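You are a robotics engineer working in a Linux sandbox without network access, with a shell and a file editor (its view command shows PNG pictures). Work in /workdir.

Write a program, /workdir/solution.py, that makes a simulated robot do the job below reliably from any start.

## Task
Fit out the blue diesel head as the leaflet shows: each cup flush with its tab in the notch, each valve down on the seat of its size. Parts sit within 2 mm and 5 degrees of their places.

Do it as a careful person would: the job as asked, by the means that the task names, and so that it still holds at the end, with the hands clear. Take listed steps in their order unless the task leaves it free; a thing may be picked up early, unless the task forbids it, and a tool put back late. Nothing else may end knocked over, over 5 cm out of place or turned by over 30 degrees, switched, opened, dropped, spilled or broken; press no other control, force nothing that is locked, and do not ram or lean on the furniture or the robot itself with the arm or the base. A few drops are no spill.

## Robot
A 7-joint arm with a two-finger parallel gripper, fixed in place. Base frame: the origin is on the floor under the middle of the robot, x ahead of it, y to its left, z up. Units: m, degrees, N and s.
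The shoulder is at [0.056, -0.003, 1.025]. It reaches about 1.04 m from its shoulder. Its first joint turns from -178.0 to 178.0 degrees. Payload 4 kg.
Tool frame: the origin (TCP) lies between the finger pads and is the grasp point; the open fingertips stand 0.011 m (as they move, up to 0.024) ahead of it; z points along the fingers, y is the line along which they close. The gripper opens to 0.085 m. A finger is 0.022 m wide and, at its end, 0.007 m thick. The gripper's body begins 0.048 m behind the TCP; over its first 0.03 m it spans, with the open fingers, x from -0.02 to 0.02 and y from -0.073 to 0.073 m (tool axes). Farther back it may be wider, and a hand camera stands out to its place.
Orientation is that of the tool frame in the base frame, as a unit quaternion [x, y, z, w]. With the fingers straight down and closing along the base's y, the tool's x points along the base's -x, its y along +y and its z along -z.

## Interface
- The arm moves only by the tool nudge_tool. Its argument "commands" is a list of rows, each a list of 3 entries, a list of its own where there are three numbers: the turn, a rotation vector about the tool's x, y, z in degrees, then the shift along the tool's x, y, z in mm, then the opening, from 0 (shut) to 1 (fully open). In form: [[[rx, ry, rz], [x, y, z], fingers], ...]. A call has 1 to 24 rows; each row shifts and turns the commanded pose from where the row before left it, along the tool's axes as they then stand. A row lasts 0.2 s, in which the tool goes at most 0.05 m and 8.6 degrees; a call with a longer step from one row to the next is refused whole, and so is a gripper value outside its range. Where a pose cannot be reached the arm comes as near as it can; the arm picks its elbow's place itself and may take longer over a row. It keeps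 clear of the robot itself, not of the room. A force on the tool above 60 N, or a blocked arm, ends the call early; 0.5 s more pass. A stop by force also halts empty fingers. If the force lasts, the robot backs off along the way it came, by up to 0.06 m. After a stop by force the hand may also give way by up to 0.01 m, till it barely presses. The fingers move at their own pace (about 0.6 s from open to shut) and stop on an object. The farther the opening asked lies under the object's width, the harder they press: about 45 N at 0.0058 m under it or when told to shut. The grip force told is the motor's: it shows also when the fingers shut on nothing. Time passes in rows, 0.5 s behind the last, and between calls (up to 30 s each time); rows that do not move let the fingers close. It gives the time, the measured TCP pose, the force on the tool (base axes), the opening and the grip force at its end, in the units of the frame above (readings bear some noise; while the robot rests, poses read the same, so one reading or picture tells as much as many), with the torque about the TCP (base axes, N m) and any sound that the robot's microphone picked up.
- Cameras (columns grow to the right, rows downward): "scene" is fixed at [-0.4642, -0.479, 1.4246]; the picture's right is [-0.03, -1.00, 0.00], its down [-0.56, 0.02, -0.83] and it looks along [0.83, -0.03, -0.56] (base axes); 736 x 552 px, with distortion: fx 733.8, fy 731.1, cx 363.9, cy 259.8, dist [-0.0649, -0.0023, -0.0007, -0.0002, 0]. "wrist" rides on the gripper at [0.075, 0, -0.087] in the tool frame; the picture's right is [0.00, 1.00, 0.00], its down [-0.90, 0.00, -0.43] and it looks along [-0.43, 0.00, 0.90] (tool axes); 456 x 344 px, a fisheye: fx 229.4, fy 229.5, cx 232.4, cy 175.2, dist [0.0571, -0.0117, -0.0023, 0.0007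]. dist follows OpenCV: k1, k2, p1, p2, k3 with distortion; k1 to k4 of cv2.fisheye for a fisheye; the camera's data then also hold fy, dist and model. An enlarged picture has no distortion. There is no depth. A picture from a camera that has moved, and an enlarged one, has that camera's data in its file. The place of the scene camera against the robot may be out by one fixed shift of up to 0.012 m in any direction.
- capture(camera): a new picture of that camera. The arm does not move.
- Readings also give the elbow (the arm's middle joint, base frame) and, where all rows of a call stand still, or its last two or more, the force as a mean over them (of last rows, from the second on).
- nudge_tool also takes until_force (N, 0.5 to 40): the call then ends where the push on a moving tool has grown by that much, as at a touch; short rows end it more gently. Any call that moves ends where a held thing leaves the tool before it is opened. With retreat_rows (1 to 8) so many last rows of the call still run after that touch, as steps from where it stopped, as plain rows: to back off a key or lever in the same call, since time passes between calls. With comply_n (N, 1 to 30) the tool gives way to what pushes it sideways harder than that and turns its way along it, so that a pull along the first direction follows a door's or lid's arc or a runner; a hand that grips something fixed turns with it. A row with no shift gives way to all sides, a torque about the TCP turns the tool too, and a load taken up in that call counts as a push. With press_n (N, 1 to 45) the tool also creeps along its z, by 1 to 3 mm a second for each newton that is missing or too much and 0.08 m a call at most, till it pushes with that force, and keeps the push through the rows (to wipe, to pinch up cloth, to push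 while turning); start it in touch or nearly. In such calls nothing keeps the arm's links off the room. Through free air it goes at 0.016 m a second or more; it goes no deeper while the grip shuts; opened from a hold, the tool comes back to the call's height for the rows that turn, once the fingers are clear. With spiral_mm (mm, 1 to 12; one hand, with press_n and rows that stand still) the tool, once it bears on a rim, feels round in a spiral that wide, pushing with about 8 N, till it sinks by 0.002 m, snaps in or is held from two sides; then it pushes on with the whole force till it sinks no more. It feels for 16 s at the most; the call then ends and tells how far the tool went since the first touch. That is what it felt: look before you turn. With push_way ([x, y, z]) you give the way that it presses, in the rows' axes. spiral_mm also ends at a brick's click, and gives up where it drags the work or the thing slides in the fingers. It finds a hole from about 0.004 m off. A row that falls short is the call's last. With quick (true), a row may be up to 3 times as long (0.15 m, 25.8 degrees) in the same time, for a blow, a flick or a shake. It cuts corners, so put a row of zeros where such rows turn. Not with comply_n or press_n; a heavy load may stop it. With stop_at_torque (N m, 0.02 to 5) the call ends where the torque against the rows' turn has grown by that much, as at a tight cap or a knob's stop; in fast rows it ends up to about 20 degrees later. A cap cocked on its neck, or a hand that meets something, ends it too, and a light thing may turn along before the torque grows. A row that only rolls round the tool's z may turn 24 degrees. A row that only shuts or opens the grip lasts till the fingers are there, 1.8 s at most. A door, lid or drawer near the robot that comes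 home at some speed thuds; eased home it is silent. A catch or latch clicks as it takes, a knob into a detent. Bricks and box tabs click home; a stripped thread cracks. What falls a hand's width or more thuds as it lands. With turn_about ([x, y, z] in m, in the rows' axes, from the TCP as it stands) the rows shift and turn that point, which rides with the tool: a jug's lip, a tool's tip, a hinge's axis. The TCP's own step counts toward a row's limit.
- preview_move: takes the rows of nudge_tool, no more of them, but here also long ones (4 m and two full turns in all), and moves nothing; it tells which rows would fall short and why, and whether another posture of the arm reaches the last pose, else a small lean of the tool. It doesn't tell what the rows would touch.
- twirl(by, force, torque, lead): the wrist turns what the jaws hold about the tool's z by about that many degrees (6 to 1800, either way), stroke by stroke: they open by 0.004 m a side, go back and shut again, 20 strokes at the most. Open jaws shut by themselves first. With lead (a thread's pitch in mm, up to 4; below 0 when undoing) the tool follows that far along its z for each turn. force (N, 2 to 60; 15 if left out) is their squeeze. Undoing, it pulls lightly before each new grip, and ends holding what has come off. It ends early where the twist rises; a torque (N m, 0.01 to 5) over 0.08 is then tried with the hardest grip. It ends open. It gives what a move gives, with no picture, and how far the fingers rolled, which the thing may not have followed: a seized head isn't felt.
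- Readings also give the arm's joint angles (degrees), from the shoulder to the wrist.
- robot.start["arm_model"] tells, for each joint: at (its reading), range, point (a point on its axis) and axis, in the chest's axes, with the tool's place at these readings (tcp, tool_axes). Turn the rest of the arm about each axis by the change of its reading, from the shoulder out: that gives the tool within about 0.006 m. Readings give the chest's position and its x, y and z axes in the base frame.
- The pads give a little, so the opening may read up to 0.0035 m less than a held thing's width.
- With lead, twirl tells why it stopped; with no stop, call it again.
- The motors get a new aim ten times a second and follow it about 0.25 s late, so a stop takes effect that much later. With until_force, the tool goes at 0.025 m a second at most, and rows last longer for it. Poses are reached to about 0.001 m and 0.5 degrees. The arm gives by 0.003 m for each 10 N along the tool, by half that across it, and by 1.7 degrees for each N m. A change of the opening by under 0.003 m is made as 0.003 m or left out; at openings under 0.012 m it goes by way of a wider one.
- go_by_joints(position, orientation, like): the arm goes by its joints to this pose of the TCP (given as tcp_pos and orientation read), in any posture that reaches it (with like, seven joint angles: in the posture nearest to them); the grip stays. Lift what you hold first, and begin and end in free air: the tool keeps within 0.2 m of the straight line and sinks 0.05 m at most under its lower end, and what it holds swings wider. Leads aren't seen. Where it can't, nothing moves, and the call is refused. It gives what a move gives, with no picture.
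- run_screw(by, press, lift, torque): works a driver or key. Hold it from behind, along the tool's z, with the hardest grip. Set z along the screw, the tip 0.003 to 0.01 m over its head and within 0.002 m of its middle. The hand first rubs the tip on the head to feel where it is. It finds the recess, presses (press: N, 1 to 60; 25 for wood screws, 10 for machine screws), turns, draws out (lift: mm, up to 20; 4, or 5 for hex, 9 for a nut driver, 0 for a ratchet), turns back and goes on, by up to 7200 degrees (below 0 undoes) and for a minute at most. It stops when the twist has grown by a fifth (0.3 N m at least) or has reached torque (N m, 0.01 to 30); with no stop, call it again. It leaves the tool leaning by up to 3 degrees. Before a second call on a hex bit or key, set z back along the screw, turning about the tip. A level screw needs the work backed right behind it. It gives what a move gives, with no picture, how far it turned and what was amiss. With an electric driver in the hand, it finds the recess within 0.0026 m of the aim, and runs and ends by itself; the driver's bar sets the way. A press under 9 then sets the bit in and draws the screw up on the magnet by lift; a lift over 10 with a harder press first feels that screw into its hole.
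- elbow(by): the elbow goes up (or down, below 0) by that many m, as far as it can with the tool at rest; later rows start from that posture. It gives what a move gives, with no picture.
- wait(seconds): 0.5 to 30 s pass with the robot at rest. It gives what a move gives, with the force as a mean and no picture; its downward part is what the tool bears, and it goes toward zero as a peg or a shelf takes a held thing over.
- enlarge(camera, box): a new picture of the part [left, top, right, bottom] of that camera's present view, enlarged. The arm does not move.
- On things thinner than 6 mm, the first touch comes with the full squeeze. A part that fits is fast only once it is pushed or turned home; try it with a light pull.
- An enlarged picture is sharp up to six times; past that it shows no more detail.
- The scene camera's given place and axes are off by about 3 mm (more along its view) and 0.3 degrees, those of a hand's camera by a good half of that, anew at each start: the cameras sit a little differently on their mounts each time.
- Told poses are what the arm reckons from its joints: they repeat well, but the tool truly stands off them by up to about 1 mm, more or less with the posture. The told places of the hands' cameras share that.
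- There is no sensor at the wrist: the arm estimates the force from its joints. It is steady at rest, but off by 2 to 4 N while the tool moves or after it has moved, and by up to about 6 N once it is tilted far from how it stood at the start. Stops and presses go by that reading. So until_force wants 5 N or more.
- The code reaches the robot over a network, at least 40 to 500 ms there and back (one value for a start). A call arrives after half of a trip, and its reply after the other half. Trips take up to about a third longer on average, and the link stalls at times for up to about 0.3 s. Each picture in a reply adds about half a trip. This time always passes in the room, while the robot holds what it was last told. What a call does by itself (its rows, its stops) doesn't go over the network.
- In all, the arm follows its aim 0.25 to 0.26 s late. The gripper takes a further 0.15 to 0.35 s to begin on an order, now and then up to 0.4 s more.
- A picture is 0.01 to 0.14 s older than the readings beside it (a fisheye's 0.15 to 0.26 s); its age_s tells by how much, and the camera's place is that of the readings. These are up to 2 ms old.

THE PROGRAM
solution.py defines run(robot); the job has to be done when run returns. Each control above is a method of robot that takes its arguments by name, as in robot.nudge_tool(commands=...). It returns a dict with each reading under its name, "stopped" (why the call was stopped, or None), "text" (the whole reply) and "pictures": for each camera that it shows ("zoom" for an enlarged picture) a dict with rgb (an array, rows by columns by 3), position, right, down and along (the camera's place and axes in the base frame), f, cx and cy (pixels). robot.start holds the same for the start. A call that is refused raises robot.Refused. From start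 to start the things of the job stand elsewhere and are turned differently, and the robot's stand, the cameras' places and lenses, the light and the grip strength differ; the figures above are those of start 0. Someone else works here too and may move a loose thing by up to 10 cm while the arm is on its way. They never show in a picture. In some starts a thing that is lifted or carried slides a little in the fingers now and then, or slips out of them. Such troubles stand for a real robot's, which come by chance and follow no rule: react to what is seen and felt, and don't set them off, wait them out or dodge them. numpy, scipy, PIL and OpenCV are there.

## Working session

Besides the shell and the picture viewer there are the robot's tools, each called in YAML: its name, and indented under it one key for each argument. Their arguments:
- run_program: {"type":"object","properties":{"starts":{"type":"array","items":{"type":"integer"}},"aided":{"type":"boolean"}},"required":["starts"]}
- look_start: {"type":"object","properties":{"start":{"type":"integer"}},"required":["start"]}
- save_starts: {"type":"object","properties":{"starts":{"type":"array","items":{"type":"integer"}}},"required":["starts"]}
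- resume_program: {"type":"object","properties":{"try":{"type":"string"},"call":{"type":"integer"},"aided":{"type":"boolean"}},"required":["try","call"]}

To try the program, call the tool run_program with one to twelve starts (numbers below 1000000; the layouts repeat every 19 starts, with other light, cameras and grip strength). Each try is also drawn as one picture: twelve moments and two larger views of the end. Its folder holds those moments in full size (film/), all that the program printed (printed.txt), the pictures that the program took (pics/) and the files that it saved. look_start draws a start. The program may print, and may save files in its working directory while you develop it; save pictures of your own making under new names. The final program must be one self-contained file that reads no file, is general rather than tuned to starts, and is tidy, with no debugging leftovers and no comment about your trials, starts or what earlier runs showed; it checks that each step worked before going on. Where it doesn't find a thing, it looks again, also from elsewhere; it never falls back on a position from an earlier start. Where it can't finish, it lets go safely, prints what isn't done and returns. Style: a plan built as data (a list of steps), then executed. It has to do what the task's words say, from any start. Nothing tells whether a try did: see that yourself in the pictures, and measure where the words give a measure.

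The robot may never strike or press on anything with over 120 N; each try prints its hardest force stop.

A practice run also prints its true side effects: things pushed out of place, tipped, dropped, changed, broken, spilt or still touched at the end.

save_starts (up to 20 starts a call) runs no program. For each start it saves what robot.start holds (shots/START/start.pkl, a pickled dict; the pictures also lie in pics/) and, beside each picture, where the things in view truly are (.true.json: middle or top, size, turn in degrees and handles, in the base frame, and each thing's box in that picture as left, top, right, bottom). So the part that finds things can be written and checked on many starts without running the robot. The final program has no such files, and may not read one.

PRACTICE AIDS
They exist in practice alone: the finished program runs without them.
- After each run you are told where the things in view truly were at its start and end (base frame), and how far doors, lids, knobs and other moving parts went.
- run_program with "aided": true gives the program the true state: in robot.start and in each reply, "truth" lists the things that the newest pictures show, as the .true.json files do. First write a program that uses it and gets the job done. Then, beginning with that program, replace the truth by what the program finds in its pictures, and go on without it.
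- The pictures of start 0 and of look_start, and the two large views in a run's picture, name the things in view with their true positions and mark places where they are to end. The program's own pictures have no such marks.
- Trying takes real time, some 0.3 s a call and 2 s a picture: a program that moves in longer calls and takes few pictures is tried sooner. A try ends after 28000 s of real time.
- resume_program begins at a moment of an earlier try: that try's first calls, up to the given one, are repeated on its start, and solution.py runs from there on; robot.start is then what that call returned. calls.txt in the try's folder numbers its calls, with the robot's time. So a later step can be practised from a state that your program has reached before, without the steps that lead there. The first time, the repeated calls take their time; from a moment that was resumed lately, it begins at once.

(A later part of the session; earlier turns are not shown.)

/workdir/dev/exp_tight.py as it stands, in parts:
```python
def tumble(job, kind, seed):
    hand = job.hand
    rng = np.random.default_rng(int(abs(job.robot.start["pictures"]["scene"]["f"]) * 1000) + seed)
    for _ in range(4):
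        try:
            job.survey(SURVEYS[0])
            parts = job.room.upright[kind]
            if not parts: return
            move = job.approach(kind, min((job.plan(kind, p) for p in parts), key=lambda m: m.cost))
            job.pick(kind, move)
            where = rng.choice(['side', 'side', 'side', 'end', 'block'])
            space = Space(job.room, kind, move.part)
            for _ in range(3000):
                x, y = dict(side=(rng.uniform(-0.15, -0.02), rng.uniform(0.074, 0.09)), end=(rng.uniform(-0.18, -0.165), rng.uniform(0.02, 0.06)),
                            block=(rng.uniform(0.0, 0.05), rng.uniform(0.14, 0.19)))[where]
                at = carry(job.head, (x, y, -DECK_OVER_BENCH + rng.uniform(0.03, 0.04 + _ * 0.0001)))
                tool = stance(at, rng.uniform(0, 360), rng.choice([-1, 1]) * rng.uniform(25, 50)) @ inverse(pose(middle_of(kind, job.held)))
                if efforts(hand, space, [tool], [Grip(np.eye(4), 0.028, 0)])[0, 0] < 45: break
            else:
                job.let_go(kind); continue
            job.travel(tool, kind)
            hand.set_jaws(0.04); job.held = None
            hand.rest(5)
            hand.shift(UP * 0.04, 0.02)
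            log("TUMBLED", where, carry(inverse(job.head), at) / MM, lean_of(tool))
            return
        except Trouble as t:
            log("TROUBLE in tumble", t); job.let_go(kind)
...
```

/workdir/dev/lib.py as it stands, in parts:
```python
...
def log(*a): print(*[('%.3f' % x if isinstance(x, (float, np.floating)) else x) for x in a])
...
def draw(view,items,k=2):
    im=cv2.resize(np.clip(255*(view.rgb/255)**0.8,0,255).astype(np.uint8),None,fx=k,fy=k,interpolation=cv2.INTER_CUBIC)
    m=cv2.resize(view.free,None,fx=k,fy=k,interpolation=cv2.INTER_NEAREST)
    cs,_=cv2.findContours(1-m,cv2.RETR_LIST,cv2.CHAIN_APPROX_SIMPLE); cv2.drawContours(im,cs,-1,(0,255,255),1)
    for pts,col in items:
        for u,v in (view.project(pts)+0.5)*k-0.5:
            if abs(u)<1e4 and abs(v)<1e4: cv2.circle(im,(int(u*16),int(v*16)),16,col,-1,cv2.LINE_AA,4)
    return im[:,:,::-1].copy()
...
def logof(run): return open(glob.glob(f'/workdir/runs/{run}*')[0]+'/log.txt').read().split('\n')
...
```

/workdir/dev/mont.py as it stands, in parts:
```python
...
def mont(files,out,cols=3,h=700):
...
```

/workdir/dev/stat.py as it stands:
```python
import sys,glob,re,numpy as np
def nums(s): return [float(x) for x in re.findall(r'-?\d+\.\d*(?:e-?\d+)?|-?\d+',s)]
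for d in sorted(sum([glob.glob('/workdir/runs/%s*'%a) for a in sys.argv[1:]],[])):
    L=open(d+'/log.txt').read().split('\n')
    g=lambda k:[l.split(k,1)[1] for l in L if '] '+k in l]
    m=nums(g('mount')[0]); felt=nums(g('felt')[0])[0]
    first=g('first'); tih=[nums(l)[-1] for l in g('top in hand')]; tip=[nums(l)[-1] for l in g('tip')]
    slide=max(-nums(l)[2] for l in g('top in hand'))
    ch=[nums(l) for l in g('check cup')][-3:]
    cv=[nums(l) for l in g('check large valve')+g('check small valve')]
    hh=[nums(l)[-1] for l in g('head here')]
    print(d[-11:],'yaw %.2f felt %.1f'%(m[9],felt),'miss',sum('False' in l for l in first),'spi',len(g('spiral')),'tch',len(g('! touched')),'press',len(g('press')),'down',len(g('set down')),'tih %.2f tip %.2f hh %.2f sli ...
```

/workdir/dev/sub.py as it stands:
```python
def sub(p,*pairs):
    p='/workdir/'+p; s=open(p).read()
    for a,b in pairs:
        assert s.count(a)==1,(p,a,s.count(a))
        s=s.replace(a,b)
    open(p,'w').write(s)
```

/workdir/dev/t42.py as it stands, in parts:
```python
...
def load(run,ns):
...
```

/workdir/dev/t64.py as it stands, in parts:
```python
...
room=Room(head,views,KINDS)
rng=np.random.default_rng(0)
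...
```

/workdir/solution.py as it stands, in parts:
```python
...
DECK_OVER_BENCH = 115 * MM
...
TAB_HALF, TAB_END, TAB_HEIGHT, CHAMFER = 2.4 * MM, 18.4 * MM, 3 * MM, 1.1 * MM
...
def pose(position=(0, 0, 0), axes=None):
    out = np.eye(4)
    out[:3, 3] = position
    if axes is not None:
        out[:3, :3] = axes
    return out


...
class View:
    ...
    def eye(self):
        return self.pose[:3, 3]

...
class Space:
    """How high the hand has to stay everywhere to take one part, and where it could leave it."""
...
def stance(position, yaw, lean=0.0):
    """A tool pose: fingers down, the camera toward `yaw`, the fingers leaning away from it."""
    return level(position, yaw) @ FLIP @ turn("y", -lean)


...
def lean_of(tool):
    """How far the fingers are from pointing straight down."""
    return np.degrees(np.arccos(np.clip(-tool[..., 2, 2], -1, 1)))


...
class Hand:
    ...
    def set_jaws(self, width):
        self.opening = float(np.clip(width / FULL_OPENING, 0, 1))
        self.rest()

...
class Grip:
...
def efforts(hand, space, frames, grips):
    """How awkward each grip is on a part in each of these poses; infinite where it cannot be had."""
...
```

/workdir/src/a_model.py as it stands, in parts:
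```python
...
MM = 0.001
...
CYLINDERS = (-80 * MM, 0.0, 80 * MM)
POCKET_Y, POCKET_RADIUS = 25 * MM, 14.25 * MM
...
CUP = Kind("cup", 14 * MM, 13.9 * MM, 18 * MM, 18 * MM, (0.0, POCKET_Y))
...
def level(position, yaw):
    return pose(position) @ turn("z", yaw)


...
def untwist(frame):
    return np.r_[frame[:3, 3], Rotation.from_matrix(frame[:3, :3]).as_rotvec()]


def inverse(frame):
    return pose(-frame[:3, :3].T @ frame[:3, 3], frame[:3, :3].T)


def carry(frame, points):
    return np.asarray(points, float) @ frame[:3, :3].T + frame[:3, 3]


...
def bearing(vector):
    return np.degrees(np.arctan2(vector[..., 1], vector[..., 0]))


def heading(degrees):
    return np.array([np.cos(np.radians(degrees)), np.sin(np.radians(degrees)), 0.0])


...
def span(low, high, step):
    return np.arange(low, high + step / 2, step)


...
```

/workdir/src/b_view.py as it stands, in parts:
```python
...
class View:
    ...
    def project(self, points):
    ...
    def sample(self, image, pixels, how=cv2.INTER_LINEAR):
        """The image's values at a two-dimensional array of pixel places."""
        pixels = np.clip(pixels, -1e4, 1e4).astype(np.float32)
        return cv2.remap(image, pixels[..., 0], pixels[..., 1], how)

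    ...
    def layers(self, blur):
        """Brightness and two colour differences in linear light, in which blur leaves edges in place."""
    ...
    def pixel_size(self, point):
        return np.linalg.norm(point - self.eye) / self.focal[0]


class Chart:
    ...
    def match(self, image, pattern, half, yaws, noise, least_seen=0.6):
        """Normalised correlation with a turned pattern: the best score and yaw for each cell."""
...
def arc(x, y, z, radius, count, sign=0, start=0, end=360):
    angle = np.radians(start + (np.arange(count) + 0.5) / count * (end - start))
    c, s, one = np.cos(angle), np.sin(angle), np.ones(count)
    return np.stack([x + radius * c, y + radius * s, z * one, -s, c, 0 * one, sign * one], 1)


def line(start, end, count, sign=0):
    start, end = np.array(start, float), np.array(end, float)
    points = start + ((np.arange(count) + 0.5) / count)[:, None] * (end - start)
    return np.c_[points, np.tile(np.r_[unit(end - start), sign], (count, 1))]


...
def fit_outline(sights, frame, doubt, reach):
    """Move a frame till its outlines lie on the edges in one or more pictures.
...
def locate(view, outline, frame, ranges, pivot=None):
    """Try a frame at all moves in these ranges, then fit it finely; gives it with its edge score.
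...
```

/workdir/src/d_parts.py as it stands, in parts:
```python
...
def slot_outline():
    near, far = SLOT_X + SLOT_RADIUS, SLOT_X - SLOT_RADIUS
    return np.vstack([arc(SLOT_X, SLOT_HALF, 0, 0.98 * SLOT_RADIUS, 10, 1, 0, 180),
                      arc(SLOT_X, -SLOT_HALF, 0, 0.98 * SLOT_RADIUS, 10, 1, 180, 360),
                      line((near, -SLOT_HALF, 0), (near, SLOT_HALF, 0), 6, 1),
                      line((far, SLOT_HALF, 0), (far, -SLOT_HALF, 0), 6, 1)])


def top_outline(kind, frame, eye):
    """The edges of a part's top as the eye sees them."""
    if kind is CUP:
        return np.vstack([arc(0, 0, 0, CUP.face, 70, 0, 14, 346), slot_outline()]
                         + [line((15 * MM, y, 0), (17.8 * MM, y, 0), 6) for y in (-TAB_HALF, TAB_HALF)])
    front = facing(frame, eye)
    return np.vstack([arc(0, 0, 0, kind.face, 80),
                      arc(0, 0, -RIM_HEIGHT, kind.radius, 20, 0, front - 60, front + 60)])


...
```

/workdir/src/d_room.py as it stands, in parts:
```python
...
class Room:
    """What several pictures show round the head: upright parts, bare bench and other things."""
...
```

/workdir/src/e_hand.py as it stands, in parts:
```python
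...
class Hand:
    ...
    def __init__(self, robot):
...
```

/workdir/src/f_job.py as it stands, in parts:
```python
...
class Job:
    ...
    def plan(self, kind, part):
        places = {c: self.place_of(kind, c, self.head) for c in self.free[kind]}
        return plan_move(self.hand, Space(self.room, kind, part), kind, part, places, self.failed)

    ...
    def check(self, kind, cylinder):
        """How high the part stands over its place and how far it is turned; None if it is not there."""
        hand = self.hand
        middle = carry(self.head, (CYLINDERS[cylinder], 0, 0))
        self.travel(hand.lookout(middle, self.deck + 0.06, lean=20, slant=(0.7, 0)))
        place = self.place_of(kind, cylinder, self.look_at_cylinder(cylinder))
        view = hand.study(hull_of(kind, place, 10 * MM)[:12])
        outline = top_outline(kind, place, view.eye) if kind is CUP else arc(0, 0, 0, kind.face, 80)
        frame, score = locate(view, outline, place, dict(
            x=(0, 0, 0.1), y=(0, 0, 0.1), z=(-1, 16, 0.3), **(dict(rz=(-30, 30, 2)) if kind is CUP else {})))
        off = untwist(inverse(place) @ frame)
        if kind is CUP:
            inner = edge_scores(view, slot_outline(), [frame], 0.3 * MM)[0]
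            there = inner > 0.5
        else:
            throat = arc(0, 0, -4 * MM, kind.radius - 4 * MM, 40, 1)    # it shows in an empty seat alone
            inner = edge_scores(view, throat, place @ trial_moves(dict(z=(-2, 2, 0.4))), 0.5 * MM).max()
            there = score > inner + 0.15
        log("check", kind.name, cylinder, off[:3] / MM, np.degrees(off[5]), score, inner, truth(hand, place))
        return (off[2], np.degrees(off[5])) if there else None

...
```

```bash
cd /workdir; grep -E "check|press|turned|rim|spiral|first|down|head here" runs/031_start3/log.txt | grep -v "set down" | sed 's/  */ /g' | cut -c1-190; python3 dev/stat.py 028_start10[1-46-9] 029 2>&1 | cut -c1-170
```

```text
[57 129s] head here [-0.03 -0.14 0.1 ] [ 323.33 -621.46 854.8 ] yaw 44.96 tilt 0.06 1.000
[61 136s] first False 1.771 [0.3, 1.4, 1.4] [-0.24 0.38 -1.77] TRUE [0.305, -0.602, 0.862] yaw -135.0 tilt 0 top 0.871
[62 149s] spiral 7.856 [-0.4, -0.8, 3.3] [-0.31 0.78 -7.86] stopped in row 4: it sank and bears again, or is held from two sides; the commanded pose is now the measured one
[63 150s] down -0.166 10.231 [-0.5, -1.1, 2.9] TRUE [0.305, -0.601, 0.856] yaw -134.0 tilt 1 top 0.865
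[68 157s] head here [ 0.42 -0.07 0.24] [ 323.78 -621.39 854.94] yaw 44.97 tilt 0.05 0.962
[69 157s] check cup 1 [ 0.12 0.11 -0.04] 2.717 0.984 1.000 TRUE [0.305, -0.602, 0.846] yaw -130.0 tilt 0 top 0.855
[160 343s] head here [-0.13 0.16 0.1 ] [ 323.23 -621.16 854.8 ] yaw 44.98 tilt 0.05 0.992
[166 353s] first True 6.003 [0.1, 0.4, 2.3] [-0.09 0.48 -6. ] TRUE [0.362, -0.545, 0.858] yaw -135.0 tilt 0 top 0.867
[166 353s] down 1.700 12.020 [0.1, 0.4, 2.3] TRUE [0.362, -0.545, 0.858] yaw -135.0 tilt 0 top 0.867
[171 359s] head here [0.17 0. 0.22] [ 323.53 -621.31 854.92] yaw 44.97 tilt 0.05 0.977
[172 359s] check cup 2 [-0.03 -0.08 0.07] -2.884 0.986 1.000 TRUE [0.362, -0.545, 0.846] yaw -138.0 tilt 0 top 0.855
[346 720s] head here [ 0.19 -0.03 0.13] [ 323.55 -621.35 854.83] yaw 44.98 tilt 0.06 0.971
[350 727s] first False 1.629 [1.1, -1.0, 2.5] [-0.07 0. -1.63] TRUE [0.249, -0.659, 0.862] yaw -135.0 tilt 0 top 0.871
[351 730s] spiral 7.934 [-0.3, -1.0, 2.0] [-0.38 0.11 -7.93] stopped in row 4: it sank and bears again, or is held from two sides; the commanded pose is now the measured one
[352 731s] down -0.155 10.268 [-0.1, -1.3, 1.8] TRUE [0.249, -0.659, 0.856] yaw -135.0 tilt 0 top 0.865
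[357 737s] head here [ 0.32 -0.18 0.08] [ 323.68 -621.5 854.78] yaw 44.99 tilt 0.08 0.935
[358 737s] check cup 0 [-0.15 0.11 0.17] 3.109 0.983 1.000 TRUE [0.248, -0.659, 0.846] yaw -132.0 tilt 0 top 0.855
[362 745s] press [0.4, -0.2, 6.0] -0.300 TRUE [0.248, -0.659, 0.846] yaw -132.0 tilt 0 top 0.855 145.921
[363 747s] turned -6.609 [-1.2, -0.4, 8.0] TRUE [0.249, -0.659, 0.846] yaw -132.0 tilt 0 top 0.855 139.397
[365 749s] head here [ 0.3 -0.18 -0.05] [ 323.66 -621.5 854.65] yaw 44.97 tilt 0.07 0.926
[366 749s] check cup 0 [-0.15 -0.07 0.38] 2.699 0.987 1.000 TRUE [0.249, -0.658, 0.846] yaw -132.0 tilt 0 top 0.855
28_start101 yaw 44.87 felt -1.3 miss 0 spi 0 tch 0 press 2 down 0 tih 0.84 tip 0.92 hh 0.93 slide 0 ang [-1.2, 2.5, -2.8] vz 0.8 vs 0.55
28_start102 yaw 45.08 felt -0.2 miss 0 spi 0 tch 0 press 2 down 0 tih 0.81 tip 0.93 hh 0.94 slide 0 ang [2.5, -2.1, 2.1] vz 0.5 vs 0.54
28_start103 yaw 44.94 felt -1.9 miss 0 spi 0 tch 0 press 1 down 0 tih 0.71 tip 0.92 hh 0.94 slide 0 ang [2.6, -2.6, -1.7] vz 0.5 vs 0.63
28_start104 yaw 45.12 felt -0.6 miss 0 spi 0 tch 0 press 3 down 0 tih 0.74 tip 0.92 hh 0.90 slide 0 ang [-3.4, -0.7, -2.8] vz 1.2 vs 0.54
28_start106 yaw 44.97 felt -1.7 miss 2 spi 2 tch 0 press 2 down 0 tih 0.64 tip 0.93 hh 0.87 slide 0 ang [0.2, 1.8, 1.5] vz 0.8 vs 0.57
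28_start107 yaw 44.98 felt -0.4 miss 3 spi 3 tch 0 press 3 down 0 tih 0.08 tip 0.93 hh 0.94 slide 7 ang [2.6, 1.3, 2.5] vz 0.8 vs 0.30
28_start108 yaw 44.99 felt 0.2 miss 0 spi 0 tch 0 press 1 down 1 tih 0.80 tip 0.90 hh 0.94 slide 0 ang [1.1, -2.0, -0.9] vz 0.5 vs 0.50
28_start109 yaw 45.03 felt -1.4 miss 1 spi 1 tch 0 press 3 down 1 tih 0.57 tip 0.93 hh 0.95 slide 3 ang [1.3, 1.0, 0.2] vz 2.5 vs -0.32
29_start105 yaw 45.05 felt -1.2 miss 0 spi 0 tch 0 press 2 down 0 tih 0.76 tip 0.92 hh 0.94 slide 0 ang [1.4, 1.4, -0.4] vz 0.4 vs 0.56
29_start109 yaw 45.14 felt -1.6 miss 3 spi 1 tch 0 press 1 down 0 tih 0.68 tip 0.93 hh 0.94 slide 3 ang [0.1, 0.3, -0.1] vz 0.7 vs 0.58
```

```bash
cd /workdir; cat > dev/t68.py <<'E'
import glob,re,numpy as np
out=[]
for f in sorted(glob.glob('/workdir/runs/*/log.txt')):
    for l in open(f):
        m=re.match(r'\[(\d+) \d+s\] check cup (\d) \[(.*?)\] (\S+) (\S+) (\S+) TRUE \[(.*?)\] yaw (\S+) tilt (\S+)',l)
        if m and m[7].endswith('0.846') and abs(float(m[8])+135)<12: out.append((f.split('/')[-2],int(m[1]),int(m[2]),float(m[4]),float(m[8])+135))
print(len(out)); e=np.array([o[3]-o[4] for o in out]); print(e.mean(),e.std())
print([o for o in out if abs(o[3]-o[4])>1.0])
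import pickle; pickle.dump(out,open('/tmp/checks.pkl','wb'))
E
python3 dev/t68.py; cd dev; cat > t69.py <<'E'
from t42 import *
C,hand,head,views=load('031_start3',[69,172])
ims=[]
for v,c,hp in zip(views,(1,2),(([323.78,-621.39,854.94],44.97),([323.53,-621.31,854.92],44.97))):
    place=level(np.array(hp[0])*MM,hp[1])@level((CYLINDERS[c],POCKET_Y,0),90)
    o=top_outline(CUP,place,v.eye)
    fr,s=locate(v,o,place,dict(x=(0,0,0.1),y=(0,0,0.1),z=(-1,16,0.3),rz=(-30,30,2)))
    print(np.degrees(untwist(inverse(place)@fr)[5]),s,v.rgb.shape,v.pixel_size(place[:3,3]))
    ims.append(draw(v,[(carry(fr,o[:,:3]),(255,0,0))],2))
mont(ims,'/workdir/pics/a.jpg',2,760)
E
python3 t69.py
```

```text
128
0.0673203125 0.6164595984023628
[('016_start0', 350, 0, 1.226, 0.0), ('016_start0', 359, 1, 2.261, 1.0), ('018_start4', 183, 0, -1.428, -3.0), ('018_start5', 242, 1, 4.071, 3.0), ('019_start4', 586, 0, 1.158, 0.0), ('019_start4', 595, 1, 1.543, 0.0), ('019_start5', 287, 1, 2.453, 1.0), ('020_start2', 252, 1, 2.64, 4.0), ('024_start28', 89, 2, 2.237, 1.0), ('026_start7', 97, 0, 2.748, 1.0), ('026_start8', 98, 0, 1.618, 0.0), ('026_start8', 534, 1, 1.451, 0.0), ('031_start3', 69, 1, 2.717, 5.0)]
3.1141510387928784 0.9812487552040502 (456, 456, 3) 0.00011605974474342683
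-2.8615311237724335 0.9863273888303522 (456, 456, 3) 0.00011606620023227523
```

View /workdir/pics/a.jpg

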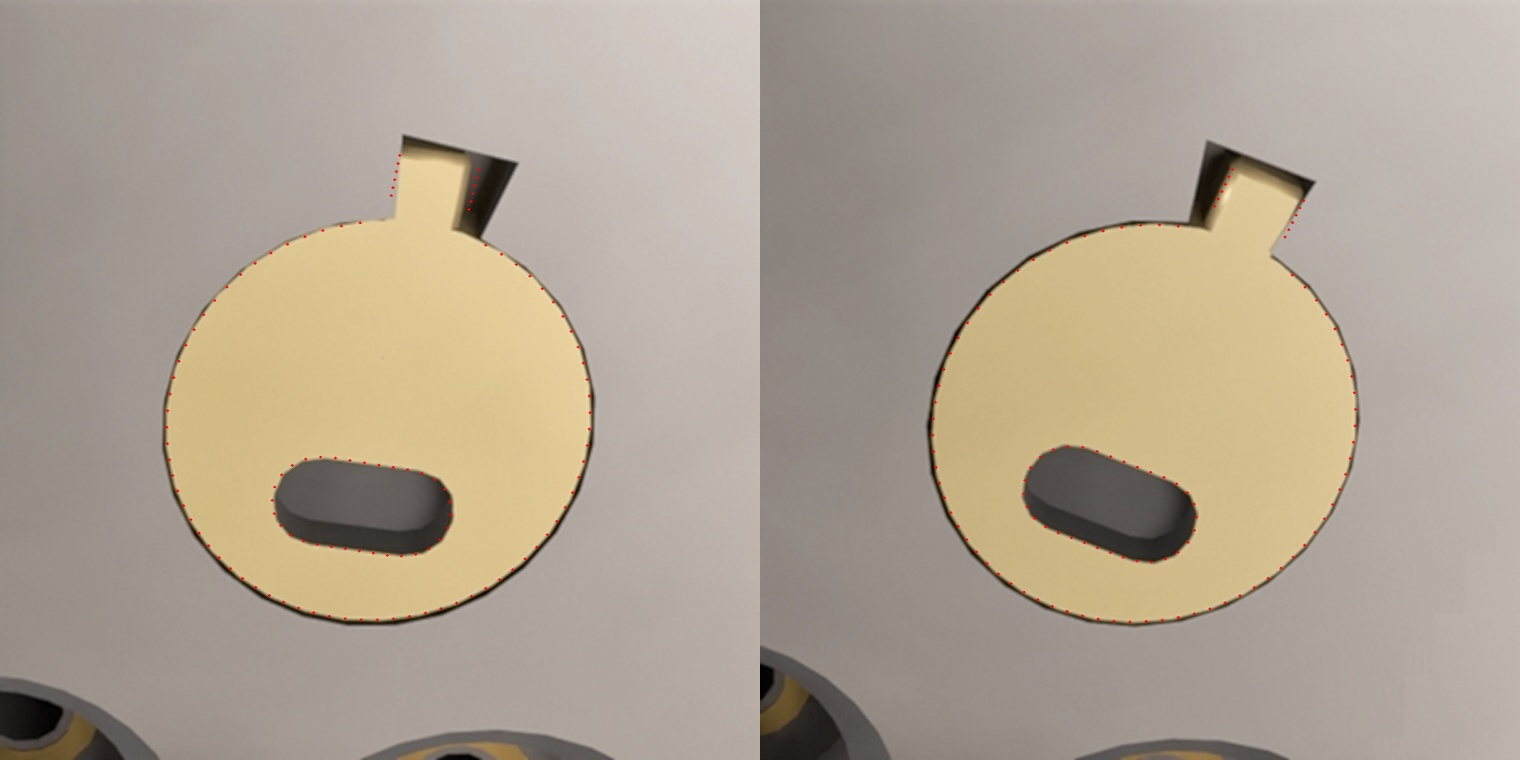

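```bash
cd /workdir/dev; cat > t70.py <<'E'
from t42 import *
g=Room.__init__.__globals__
out=pickle.load(open('/tmp/checks.pkl','rb'))
data=[]
for run in sorted({o[0] for o in out}):
    if run<'016': continue
    os_=[o for o in out if o[0]==run]
    try: C,hand,head,views=load(run,[o[1] for o in os_])
    except Exception as e: print(run,e); continue
    L=logof(run)
    for o,v in zip(os_,views):
        l=[l for l in L if l.startswith('[%d '%(o[1]-1)) and 'head here' in l]
        if not l: continue
        x=nums(l[0].split('head here')[1]); data.append((o,v,level(x[3:6]*MM,x[6])@level((CYLINDERS[o[2]],POCKET_Y,0),90)))
print(len(data))
for th in (2.4,2.2,2.1,2.0,1.9,1.8):
    g['TAB_HALF']=th*MM; E=[]
    for o,v,place in data:
        ol=top_outline(CUP,place,v.eye)
        fr,s=locate(v,ol,place,dict(x=(0,0,0.1),y=(0,0,0.1),z=(-1,2,0.3),rz=(-10,10,2)))
        E.append(np.degrees(untwist(inverse(place)@fr)[5])-o[4])
    E=np.array(E); print(th,E.mean().round(2),E.std().round(2),np.sort(E)[[0,1,2,-3,-2,-1]].round(2))
E
python3 t70.py
```

```text
128
2.4 0.07 0.62 [-1.89 -1.35 -0.95  1.57  1.59  1.78]
2.2 0.1 0.56 [-2.78 -1.16 -0.96  1.06  2.05  2.51]
2.1 0.12 0.54 [-3.16 -1.06 -0.85  0.97  2.    2.96]
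2.0 -0.08 0.66 [-3.72 -0.97 -0.88  1.33  2.38  3.61]
1.9 -0.27 0.89 [-4.88 -4.09 -1.31  1.59  2.95  3.92]
1.8 -0.28 1.34 [-5.33 -4.38 -2.33  3.89  3.9   4.53]
```

```bash
cd /workdir/dev; sed -n '1,/^print(len(data))/p' t70.py > t71.py; cat >> t71.py <<'E'
def tab_turn(view, frame, half, mode):
    ways=span(-20,20,0.25)
    pts=np.array([[heading(a)*r*MM for a in ways] for r in (15,15.5,16,16.5,17)])
    lay=view.sample(view.layers(0.7),view.project(carry(frame,pts)))
    brass=(lay[...,1] if mode==0 else lay[...,1]/(lay[...,0]+0.05)).mean(0)
    n=int(half/0.25)
    k=np.r_[-np.ones(8),np.ones(8),np.zeros(2*n-16),np.ones(8),-np.ones(8)] if mode!=2 else np.ones(2*n)
    if mode==2: brass=lay[...,1].mean(0)
    sc=np.convolve(brass,k,'valid'); c=np.convolve(ways,np.ones(len(k))/len(k),'valid')
    return c[np.argmax(sc)]
g['TAB_HALF']=2.1*MM; F=[]
for o,v,place in data:
    fr,s=locate(v,top_outline(CUP,place,v.eye),place,dict(x=(0,0,0.1),y=(0,0,0.1),z=(-1,2,0.3),rz=(-10,10,2))); F.append(fr)
for mode in (0,1,2):
  for half in (7,7.5,8):
    E=np.array([np.degrees(untwist(inverse(place)@fr)[5])+tab_turn(v,fr,half,mode)-o[4] for (o,v,place),fr in zip(data,F)])
    print(mode,half,E.mean().round(2),E.std().round(2),np.sort(E)[[0,1,2,-3,-2,-1]].round(2))
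E=np.array([np.degrees(untwist(inverse(place)@fr)[5])+tab_turn(v,fr,7.5,0)-o[4] for (o,v,place),fr in zip(data,F)])
ims=[]
for i in np.argsort(-np.abs(E))[:8]:
    o,v,place=data[i]; print(o,E[i].round(2))
    fr=level(F[i][:3,3],bearing(place[:3,0])+o[4]); ims.append(draw(v,[(carry(fr,top_outline(CUP,fr,v.eye)[:,:3]),(255,0,0))],1))
mont(ims,'/workdir/pics/a.jpg',4,400)
E
python3 t71.py
```

```text
128
0 7 0.26 0.58 [-1.18 -1.18 -0.9   1.43  1.47  1.94]
0 7.5 0.21 1.03 [-1.43 -1.18 -0.94  1.44  5.33  8.87]
0 8 0.07 0.81 [-1.93 -1.68 -1.19  1.44  4.12  4.83]
1 7 0.11 2.06 [-2.94 -2.72 -2.64  3.04  3.08  3.19]
1 7.5 -0.42 1.49 [-2.14 -2.13 -2.13  2.49  2.58  2.61]
1 8 -0.27 1.19 [-1.93 -1.9  -1.89  2.19  2.24  2.36]
2 7 0.42 1.98 [-1.18 -1.18 -0.9   1.69 15.12 16.08]
2 7.5 0.32 1.93 [-1.43 -1.18 -0.94  1.44 14.62 15.58]
2 8 0.26 1.88 [-1.43 -1.15 -0.94  1.44 14.12 15.08]
('026_start8', 98, 0, 1.618, 0.0) 8.87
('026_start7', 97, 0, 2.748, 1.0) 5.33
('019_start4', 274, 2, -3.586, -4.0) 1.44
('019_start4', 240, 1, 3.561, 4.0) -1.43
('018_start4', 183, 0, -1.428, -3.0) 1.18
('031_start3', 69, 1, 2.717, 5.0) -1.18
('020_start2', 65, 0, -5.178, -5.0) 1.1
('026_start7', 176, 2, -4.075, -4.0) 1.1
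```

View /workdir/pics/a.jpg

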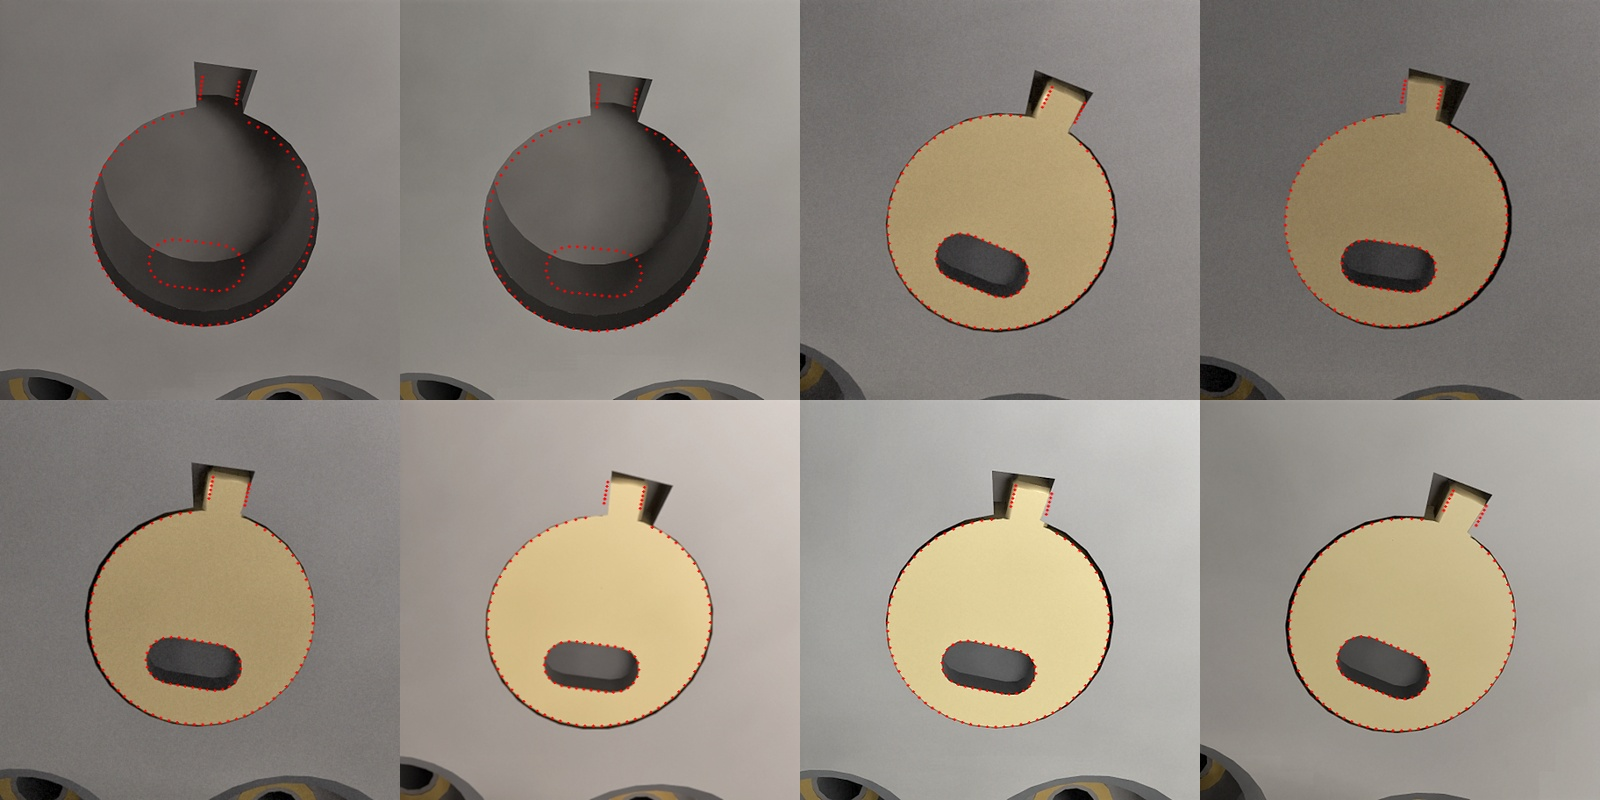

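```bash
cd /workdir/dev; sed -n '1,/^print(len(data))/p' t70.py > t72.py; cat >> t72.py <<'E'
data=[d for d in data if not (d[0][0].startswith('026') and d[0][1] in (97,98))]
def rep(n,E): E=np.array(E); print(n,E.mean().round(2),E.std().round(2),np.sort(E)[[0,1,2,-3,-2,-1]].round(2))
def ang(place,fr): return np.degrees(untwist(inverse(place)@fr)[5])
F=[locate(v,top_outline(CUP,place,v.eye),place,dict(x=(0,0,0.1),y=(0,0,0.1),z=(-1,2,0.3),rz=(-10,10,2)))[0] for o,v,place in data]
rep('now',[ang(d[2],f)-d[0][4] for d,f in zip(data,F)])
base=np.vstack([arc(0,0,0,CUP.face,70,0,14,346),slot_outline()])
rep('slot',[ang(p,fit_outline([(v,base)],f,(0.2,0.2,0.2,0,0,3),0.5*MM)[0])-o[4] for (o,v,p),f in zip(data,F)])
for th in (2.2,2.3,2.4,2.5):
    E=[]
    for (o,v,p),f in zip(data,F):
        s=-np.sign(ang(p,f))
        ol=np.vstack([base,line((14.5*MM,s*th*MM,0),(17.5*MM,s*th*MM,0),12)])
        E.append(ang(p,locate(v,ol,f,dict(x=(0,0,0.1),y=(0,0,0.1),z=(0,0,0.1),rz=(-3,3,0.5)))[0])-o[4])
    rep('free %.1f'%th,E)
E=[]
for o,v,place in data:
    E.append(ang(place,locate(v,top_outline(CUP,place,v.eye),place,dict(x=(0,0,0.1),y=(0,0,0.1),z=(-1,2,0.3),rz=(-10,10,1)))[0])-o[4])
rep('step1',E)
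E
python3 t72.py
```

```text
128
now 0.04 0.59 [-1.89 -1.35 -0.95  1.45  1.53  1.59]
slot -0.07 0.3 [-0.65 -0.62 -0.6   0.56  0.62  0.63]
free 2.2 0.02 0.54 [-1.19 -1.13 -1.11  0.88  0.96  0.99]
free 2.3 0.12 0.55 [-0.86 -0.8  -0.77  1.2   1.2   1.29]
free 2.4 0.22 0.73 [-1.11 -1.06 -1.02  1.53  1.65  1.71]
free 2.5 0.23 0.95 [-1.46 -1.41 -1.36  1.81  2.    2.05]
step1 -0.02 0.51 [-2.25 -0.96 -0.93  1.36  1.42  1.58]
```

```bash
cd /workdir/dev; python3 - <<'E'
from sub import sub
sub('src/d_parts.py',('''def top_outline(kind, frame, eye):
''','''def face_outline():
    return np.vstack([arc(0, 0, 0, CUP.face, 70, 0, 14, 346), slot_outline()])


def top_outline(kind, frame, eye):
'''),
('''        return np.vstack([arc(0, 0, 0, CUP.face, 70, 0, 14, 346), slot_outline()]
                         + [line((15 * MM, y, 0), (17.8 * MM, y, 0), 6) for y in (-TAB_HALF, TAB_HALF)])
''','''        tab = [line((15 * MM, y, 0), (17.8 * MM, y, 0), 6) for y in (-TAB_HALF, TAB_HALF)]
        return np.vstack([face_outline()] + tab)
'''))
sub('src/f_job.py',('''        off = untwist(inverse(place) @ frame)
        if kind is CUP:
''','''        if kind is CUP:    # the notch may hide an edge of the tab, so the slot tells its turn better
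            frame, _ = fit_outline([(view, face_outline())], frame, (0.2, 0.2, 0.2, 0, 0, 3), 0.5 * MM)
'''),
('''        log("check", kind.name, cylinder,''','''        off = untwist(inverse(place) @ frame)
        log("check", kind.name, cylinder,'''))
s=open('exp_tight.py').read()
s=s.replace("where = rng.choice(['side', 'side', 'side', 'end', 'block'])","where = ['side', 'side', 'end'][seed]")
s=s.replace("rng.uniform(0.074, 0.09)","rng.uniform(0.074, 0.09 + _ * 0.00001)").replace("rng.uniform(0.03, 0.04 + _ * 0.0001)","rng.uniform(0.025, 0.035 + _ * 0.00002)").replace("rng.uniform(25, 50)","rng.uniform(15, 50)").replace("< 45: break","< 70: break")
s=s.replace('''            hand.set_jaws(0.04); job.held = None
''','''            hand.set_jaws(0.036); job.held = None
''')
open('exp_tight.py','w').write(s)
E
cd ..; cat src/[a-z]_*.py dev/exp_tight.py > solution.py; python3 -m py_compile solution.py && echo ok; cd dev; cat > t73.py <<'E'
exec(open('t64.py').read().split("cases=[]")[0])
sp=Space(room,CUP,room.upright[CUP][0])
for where in ('side','end'):
  for rep in range(4):
    for _ in range(3000):
        x,y=dict(side=(rng.uniform(-0.15, -0.02), rng.uniform(0.074, 0.09+_*1e-5)), end=(rng.uniform(-0.18, -0.165), rng.uniform(0.02, 0.06)))[where]
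        at=carry(head,(x,y,-DECK_OVER_BENCH+rng.uniform(0.025,0.035+_*2e-5)))
        tool=stance(at,rng.uniform(0,360),rng.choice([-1,1])*rng.uniform(15,50))@pose((0,0,-0.023))
        if efforts(hand,sp,[tool],[Grip(np.eye(4),0.028,0)])[0,0]<70: break
    print(where,_,round(x,3),round(y,3),at[2].round(3),lean_of(tool).round())
E
python3 t73.py 028_start106
```

```text
ok
side 12 -0.029 0.09 0.775 49.0
side 0 -0.034 0.087 0.773 24.0
side 1 -0.148 0.086 0.765 17.0
side 3 -0.131 0.081 0.773 44.0
end 16 -0.178 0.048 0.773 30.0
end 0 -0.172 0.05 0.774 45.0
end 45 -0.178 0.048 0.769 41.0
end 1 -0.178 0.03 0.773 46.0
```

run_program:
  starts: [4,5,7,8]
  aided: true

```text
start 4: the program ran to its end; ended at 381 s after 204 calls; force stops 0; side effects: none; picture: runs/032_start4/film.png
truly, at the start (base frame, m): large intake valve middle [0.312, -0.492, 0.795], turned -138.0 degrees; small exhaust valve middle [0.353, -0.455, 0.795], turned -138.0 degrees; precombustion cup middle [0.195, -0.575, 0.749], turned -79.0 degrees; large intake valve middle [0.317, -0.415, 0.795], turned -138.0 degrees; small exhaust valve middle [0.271, -0.529, 0.795], turned -138.0 degrees; precombustion cup middle [0.158, -0.634, 0.749], turned -149.0 degrees; large intake valve middle [0.235, -0.489, 0.795], turned -138.0 degrees; small exhaust valve middle [0.276, -0.452, 0.795], turned -138.0 degrees; precombustion cup middle [0.11, -0.603, 0.749], turned -74.0 degrees; valve block middle [0.294, -0.472, 0.76], turned -138.0 degrees
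truly, at the end (base frame, m): large intake valve middle [0.312, -0.492, 0.795], turned -138.0 degrees; small exhaust valve middle [0.353, -0.455, 0.795], turned -138.0 degrees; precombustion cup middle [0.248, -0.659, 0.846], turned -133.0 degrees; large intake valve middle [0.317, -0.415, 0.795], turned -138.0 degrees; small exhaust valve middle [0.271, -0.529, 0.795], turned -138.0 degrees; precombustion cup middle [0.361, -0.545, 0.846], turned -136.0 degrees; large intake valve middle [0.235, -0.489, 0.795], turned -138.0 degrees; small exhaust valve middle [0.276, -0.452, 0.795], turned -138.0 degrees; precombustion cup middle [0.305, -0.602, 0.846], turned -134.0 degrees; leaflet middle [0.43, -0.772, 0.873], turned -137.0 degrees; valve block middle [0.294, -0.472, 0.76], turned -138.0 degrees
All cups and valves are fitted.

start 5: the program ran to its end; ended at 416 s after 226 calls; force stops 0; side effects: none; picture: runs/032_start5/film.png
truly, at the start (base frame, m): large intake valve middle [0.298, -0.504, 0.795], turned -135.0 degrees; small exhaust valve middle [0.337, -0.466, 0.795], turned -135.0 degrees; precombustion cup middle [0.181, -0.573, 0.749], turned -88.0 degrees; large intake valve middle [0.299, -0.427, 0.795], turned -135.0 degrees; small exhaust valve middle [0.259, -0.543, 0.795], turned -135.0 degrees; precombustion cup middle [0.15, -0.621, 0.749], turned -157.0 degrees; large intake valve middle [0.221, -0.504, 0.795], turned -135.0 degrees; small exhaust valve middle [0.26, -0.466, 0.795], turned -135.0 degrees; precombustion cup middle [0.091, -0.636, 0.749], turned -38.0 degrees; valve block middle [0.279, -0.485, 0.76], turned -135.0 degrees
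truly, at the end (base frame, m): large intake valve middle [0.298, -0.504, 0.795], turned -135.0 degrees; small exhaust valve middle [0.337, -0.466, 0.795], turned -135.0 degrees; precombustion cup middle [0.248, -0.658, 0.846], turned -134.0 degrees; large intake valve middle [0.299, -0.427, 0.795], turned -135.0 degrees; small exhaust valve middle [0.259, -0.543, 0.795], turned -135.0 degrees; precombustion cup middle [0.361, -0.545, 0.846], turned -133.0 degrees; large intake valve middle [0.221, -0.504, 0.795], turned -135.0 degrees; small exhaust valve middle [0.26, -0.466, 0.795], turned -135.0 degrees; precombustion cup middle [0.305, -0.601, 0.846], turned -133.0 degrees; leaflet middle [0.455, -0.743, 0.873], turned -136.0 degrees; valve block middle [0.279, -0.485, 0.76], turned -135.0 degrees; new gear middle [0.066, -0.903, 0.778], turned -135.0 degrees; gear block middle [0.043, -0.926, 0.755], turned -135.0 degrees; screw block middle [-0.014, -0.87, 0.747], turned -135.0 degrees; new gear middle [0.019, -0.95, 0.778], turned -135.0 degrees; stubby screwdriver middle [-0.074, -0.81, 0.756], turned -127.0 degrees
cup: it is not between the fingers; trying again
All cups and valves are fitted.

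start 7: the program ran to its end; ended at 1577 s after 865 calls; force stops 0; side effects: diesel cup on the floor; picture: runs/032_start7/film.png
truly, at the start (base frame, m): large intake valve middle [0.331, -0.45, 0.795], turned -130.0 degrees; small exhaust valve middle [0.367, -0.408, 0.795], turned -130.0 degrees; precombustion cup middle [0.175, -0.501, 0.749], turned -101.0 degrees; large intake valve middle [0.325, -0.373, 0.795], turned -130.0 degrees; small exhaust valve middle [0.296, -0.492, 0.795], turned -130.0 degrees; precombustion cup middle [0.13, -0.728, 0.749], turned -180.0 degrees; large intake valve middle [0.255, -0.457, 0.795], turned -130.0 degrees; small exhaust valve middle [0.29, -0.415, 0.795], turned -130.0 degrees; precombustion cup middle [0.151, -0.639, 0.749], turned -108.0 degrees; valve block middle [0.311, -0.433, 0.76], turned -130.0 degrees
truly, at the end (base frame, m): large intake valve middle [0.331, -0.45, 0.795], turned -130.0 degrees; small exhaust valve middle [0.367, -0.408, 0.795], turned -130.0 degrees; precombustion cup middle [0.361, -0.545, 0.846], turned -136.0 degrees; large intake valve middle [0.325, -0.373, 0.795], turned -130.0 degrees; small exhaust valve middle [0.296, -0.492, 0.795], turned -130.0 degrees; precombustion cup middle [0.516, -0.589, 0.014], turned -65.0 degrees; large intake valve middle [0.255, -0.457, 0.795], turned -130.0 degrees; small exhaust valve middle [0.29, -0.415, 0.795], turned -130.0 degrees; precombustion cup middle [0.305, -0.602, 0.846], turned -134.0 degrees; new gear middle [0.066, -0.903, 0.778], turned -135.0 degrees; leaflet middle [0.465, -0.744, 0.873], turned -133.0 degrees; valve block middle [0.311, -0.433, 0.76], turned -130.0 degrees; stubby screwdriver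 middle [-0.074, -0.81, 0.756], turned -127.0 degrees; screw block middle [-0.014, -0.87, 0.747], turned -135.0 degrees; gear block middle [0.042, -0.926, 0.755], turned -135.0 degrees; new gear middle [0.019, -0.95, 0.778], turned -135.0 degrees
cup: it is not between the fingers; trying again
cup: it is not between the fingers; trying again
cup: it is not between the fingers; trying again
cup: it is not between the fingers; trying again
cup: it is not between the fingers; trying again
cup: it is not between the fingers; trying again
cup: it is not between the fingers; trying again
cup: it is not between the fingers; trying again
cup: it is not between the fingers; trying again
cup: it is not between the fingers; trying again
cup: it is not between the fingers; trying again
cup: it is not between the fingers; trying again
cup: it is not between the fingers; trying again
cup: the arm was stopped on its way: stopped in row 24: the held thing left the tool; the commanded pose is now the measured one; trying again
cup: the arm was stopped on its way: stopped in row 16: the held thing left the tool; the commanded pose is now the measured one; trying again
Stopped at 'fit': no cup was found that the hand can take.
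Not done: fit.

start 8: the program ran to its end; ended at 521 s after 301 calls; force stops 0; side effects: none; picture: runs/032_start8/film.png
truly, at the start (base frame, m): large intake valve middle [0.345, -0.441, 0.795], turned -128.0 degrees; small exhaust valve middle [0.379, -0.398, 0.795], turned -128.0 degrees; precombustion cup middle [0.236, -0.555, 0.749], turned -111.0 degrees; large intake valve middle [0.337, -0.364, 0.795], turned -128.0 degrees; small exhaust valve middle [0.311, -0.484, 0.795], turned -128.0 degrees; precombustion cup middle [0.15, -0.613, 0.749], turned -170.0 degrees; large intake valve middle [0.269, -0.45, 0.795], turned -128.0 degrees; small exhaust valve middle [0.303, -0.407, 0.795], turned -128.0 degrees; precombustion cup middle [0.068, -0.705, 0.749], turned -96.0 degrees; valve block middle [0.324, -0.424, 0.76], turned -128.0 degrees
truly, at the end (base frame, m): large intake valve middle [0.345, -0.441, 0.795], turned -128.0 degrees; small exhaust valve middle [0.379, -0.398, 0.795], turned -128.0 degrees; precombustion cup middle [0.215, -0.661, 0.759], turned -3.0 degrees; large intake valve middle [0.337, -0.364, 0.795], turned -128.0 degrees; small exhaust valve middle [0.311, -0.484, 0.795], turned -128.0 degrees; precombustion cup middle [0.362, -0.545, 0.846], turned -137.0 degrees; large intake valve middle [0.269, -0.45, 0.795], turned -128.0 degrees; small exhaust valve middle [0.303, -0.407, 0.795], turned -128.0 degrees; precombustion cup middle [0.249, -0.658, 0.846], turned -137.0 degrees; valve block middle [0.324, -0.424, 0.76], turned -128.0 degrees
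cup: it is not between the fingers; trying again
Stopped at 'fit': no cup was found that the hand can take.
Not done: fit.
```

```bash
cd /workdir; cat > dev/ev2.sh <<'E'
#!/bin/bash
for r in /workdir/runs/$1*; do echo == $(basename $r); grep -E "TUMB|TROUB|AT |plan.*[1-9][0-9]+$|NOTE|! " $r/log.txt | sed -E 's/ +/ /g; s/([0-9])\.[0-9]*/\1/g; s/ [0-9]+s\]/]/; s/plan \[[^]]*\] yaw -?[0-9]+ /plan /; s/ 420$//; s/grip [0-9]+/g/' | cut -c1-90 | tr '\n' '|'; echo; done
E
chmod +x dev/ev2.sh; dev/ev2.sh 032
```

```text
== 032_start4
[37] TUMBLED side [-73 87 -80] 18|[46] plan tilt 0 cost 131 45 g 17 0 lean 30 swing -106|[46] plan tilt 0 cost 113 27 g 20 0 lean 15 swing -149|[79] plan tilt 0 cost 131 45 g 17 0 lean 30 swing -106|[79] plan tilt 0 cost 113 27 g 20 0 lean 15 swing -149|[89] TUMBLED side [-147 74 -85] 27|[97] plan tilt 0 cost 111 23 g 20 0 lean 30 swing -94|[123] plan tilt 0 cost 111 23 g 20 0 lean 30 swing -94|[147] TUMBLED end [-167 50 -88] 43|[156] plan tilt 0 cost 116 30 g 20 0 lean 30 swing -85|
== 032_start5
[36] TUMBLED side [-143 75 -84] 25|[87] TUMBLED side [-135 84 -89 ] 25|[142] TUMBLED end [-174 37 -80] 39|[151] plan tilt 0 cost 253 167 g 88 0 lean 0 swing -59|[157] TROUBLE it is not between the fingers|[167] plan tilt 0 cost 164 70 g 5 0 lean 45 swing -91|
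== 032_start7
[35] TUMBLED side [-143 75 -84] 25|[52] AT [-107 95 -101] 89|[52] plan tilt 89 cost 278 68 g 57 0 lean 15 swing 23|[59] TROUBLE it is not between the fingers|[79] AT [-112 97 -101] 88|[79] plan tilt 88 cost 278 70 g 46 0 lean 30 swing -151|[84] TROUBLE it is not between the fingers|[103] AT [-117 97 -100] 89|[103] plan tilt 89 cost 269 71 g 45 0 lean 30 swing 28|[109] TROUBLE it is not between the fingers|[129] AT [-122 97 -101] 89|[129] plan tilt 89 cost 283 80 g 57 0 lean 30 swing -150|[134] TROUBLE it is not between the fingers|[153] AT [-127 96 -100] 90|[153] plan tilt 90 cost 263 67 g 45 0 lean 30 swing 30|[160] TROUBLE it is not between the fingers|[180] AT [-132 97 -100] 88|[180] plan tilt 88 cost 264 64 g 46 0 lean 30 swing -149|[185] TROUBLE it is not between the fingers|[204] AT [-137 97 -101] 88|[204] plan tilt 88 cost 264 69 g 46 0 lean 30 swing 29|[210] TROUBLE it is not between the fingers|[230] AT [-142 97 -100] 88|[230] plan tilt 88 cost 272 68 g 62 0 lean 15 swing 24|[238] TROUBLE it is not between the fingers|[258] AT [-147 98 -100] 88|[258] plan tilt 88 cost 267 64 g 46 0 lean 30 swing -151|[264] TROUBLE it is not between the fingers|[283] AT [-151 98 -101] 88|[283] plan tilt 88 cost 270 68 g 46 0 lean 30 swing 26|[290] TROUBLE it is not between the fingers|[310] AT [-156 99 -100] 88|[310] plan tilt 88 cost 296 68 g 62 0 lean 15 swing 21|[316] TROUBLE it is not between the fingers|[336] AT [-160 100 -100] 88|[336] plan tilt 88 cost 285 64 g 46 0 lean 30 swing -154|[341] TROUBLE it is not between the fingers|[360] AT [-166 101 -100] 89|[360] plan tilt 89 cost 290 67 g 45 0 lean 30 swing 23|[367] TROUBLE it is not between the fingers|[387] AT [-171 102 -101] 88|[387] plan tilt 88 cost 340 52 g 46 0 lean 0 swing -85|[417] AT [ -95 149 -100]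 88|[417] plan tilt 88 cost 193 7 g 0 0 lean 46 swing -86|[424] NOTE nudge_tool ['heard: thud', 'stopped in row 24: the held thing left the tool; th|[424] TROUBLE the arm was stopped on its way: stopped in row 24: the held thing left the t|[434] plan tilt 0 cost 159 69 g 60 0 lean 45 swing -114|[475] plan tilt 0 cost 169 82 g 60 0 lean 45 swing -103|[501] TUMBLED side [-135 84 -89 ] 25|[509] plan tilt 0 cost 163 76 g 60 0 lean 45 swing -103|[544] plan tilt 0 cost 169 80 g 60 0 lean 45 swing -103|[550] TROUBLE in tumble it is not between the fingers|[561] plan tilt 0 cost 132 43 g 20 0 lean 45 swing -104|[574] TUMBLED end [-174 37 -80] 39|[592] AT [-181 56 -107] 177|[592] plan tilt 177 cost 247 25 g 20 0 lean 45 swing -85|[623] AT [-229 148 -100] 92|[623] plan tilt 92 cost 119 12 g 0 0 lean 30 swing 138|[665] AT [-196 155 -100 ] 89|[665] plan tilt 89 cost 279 4 g 0 0 lean 22 swing -38|[696] AT [-135 148 -99] 89|[696] plan tilt 89 cost 186 1 g 0 0 lean 10 swing -101|[726] AT [-181 143 -100] 90|[726] plan tilt 90 cost 102 1 g 0 0 lean 15 swing -129|[734] NOTE nudge_tool ['heard: thud', 'stopped in row 16: the held thing left the tool; th|[734] TROUBLE the arm was stopped on its way: stopped in row 16: the held thing left the t|[735] NOTE nudge_tool ['heard: thud, thud, thud, thud']|[736] NOTE nudge_tool ['heard: thud']|
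== 032_start8
[36] TUMBLED side [-143 75 -84] 25|[85] TUMBLED side [-135 84 -89 ] 25|[102] AT [-135 80 -88] 0|[102] plan tilt 0 cost 136 50 g 45 0 lean 45 swing -100|[107] TROUBLE it is not between the fingers|
```

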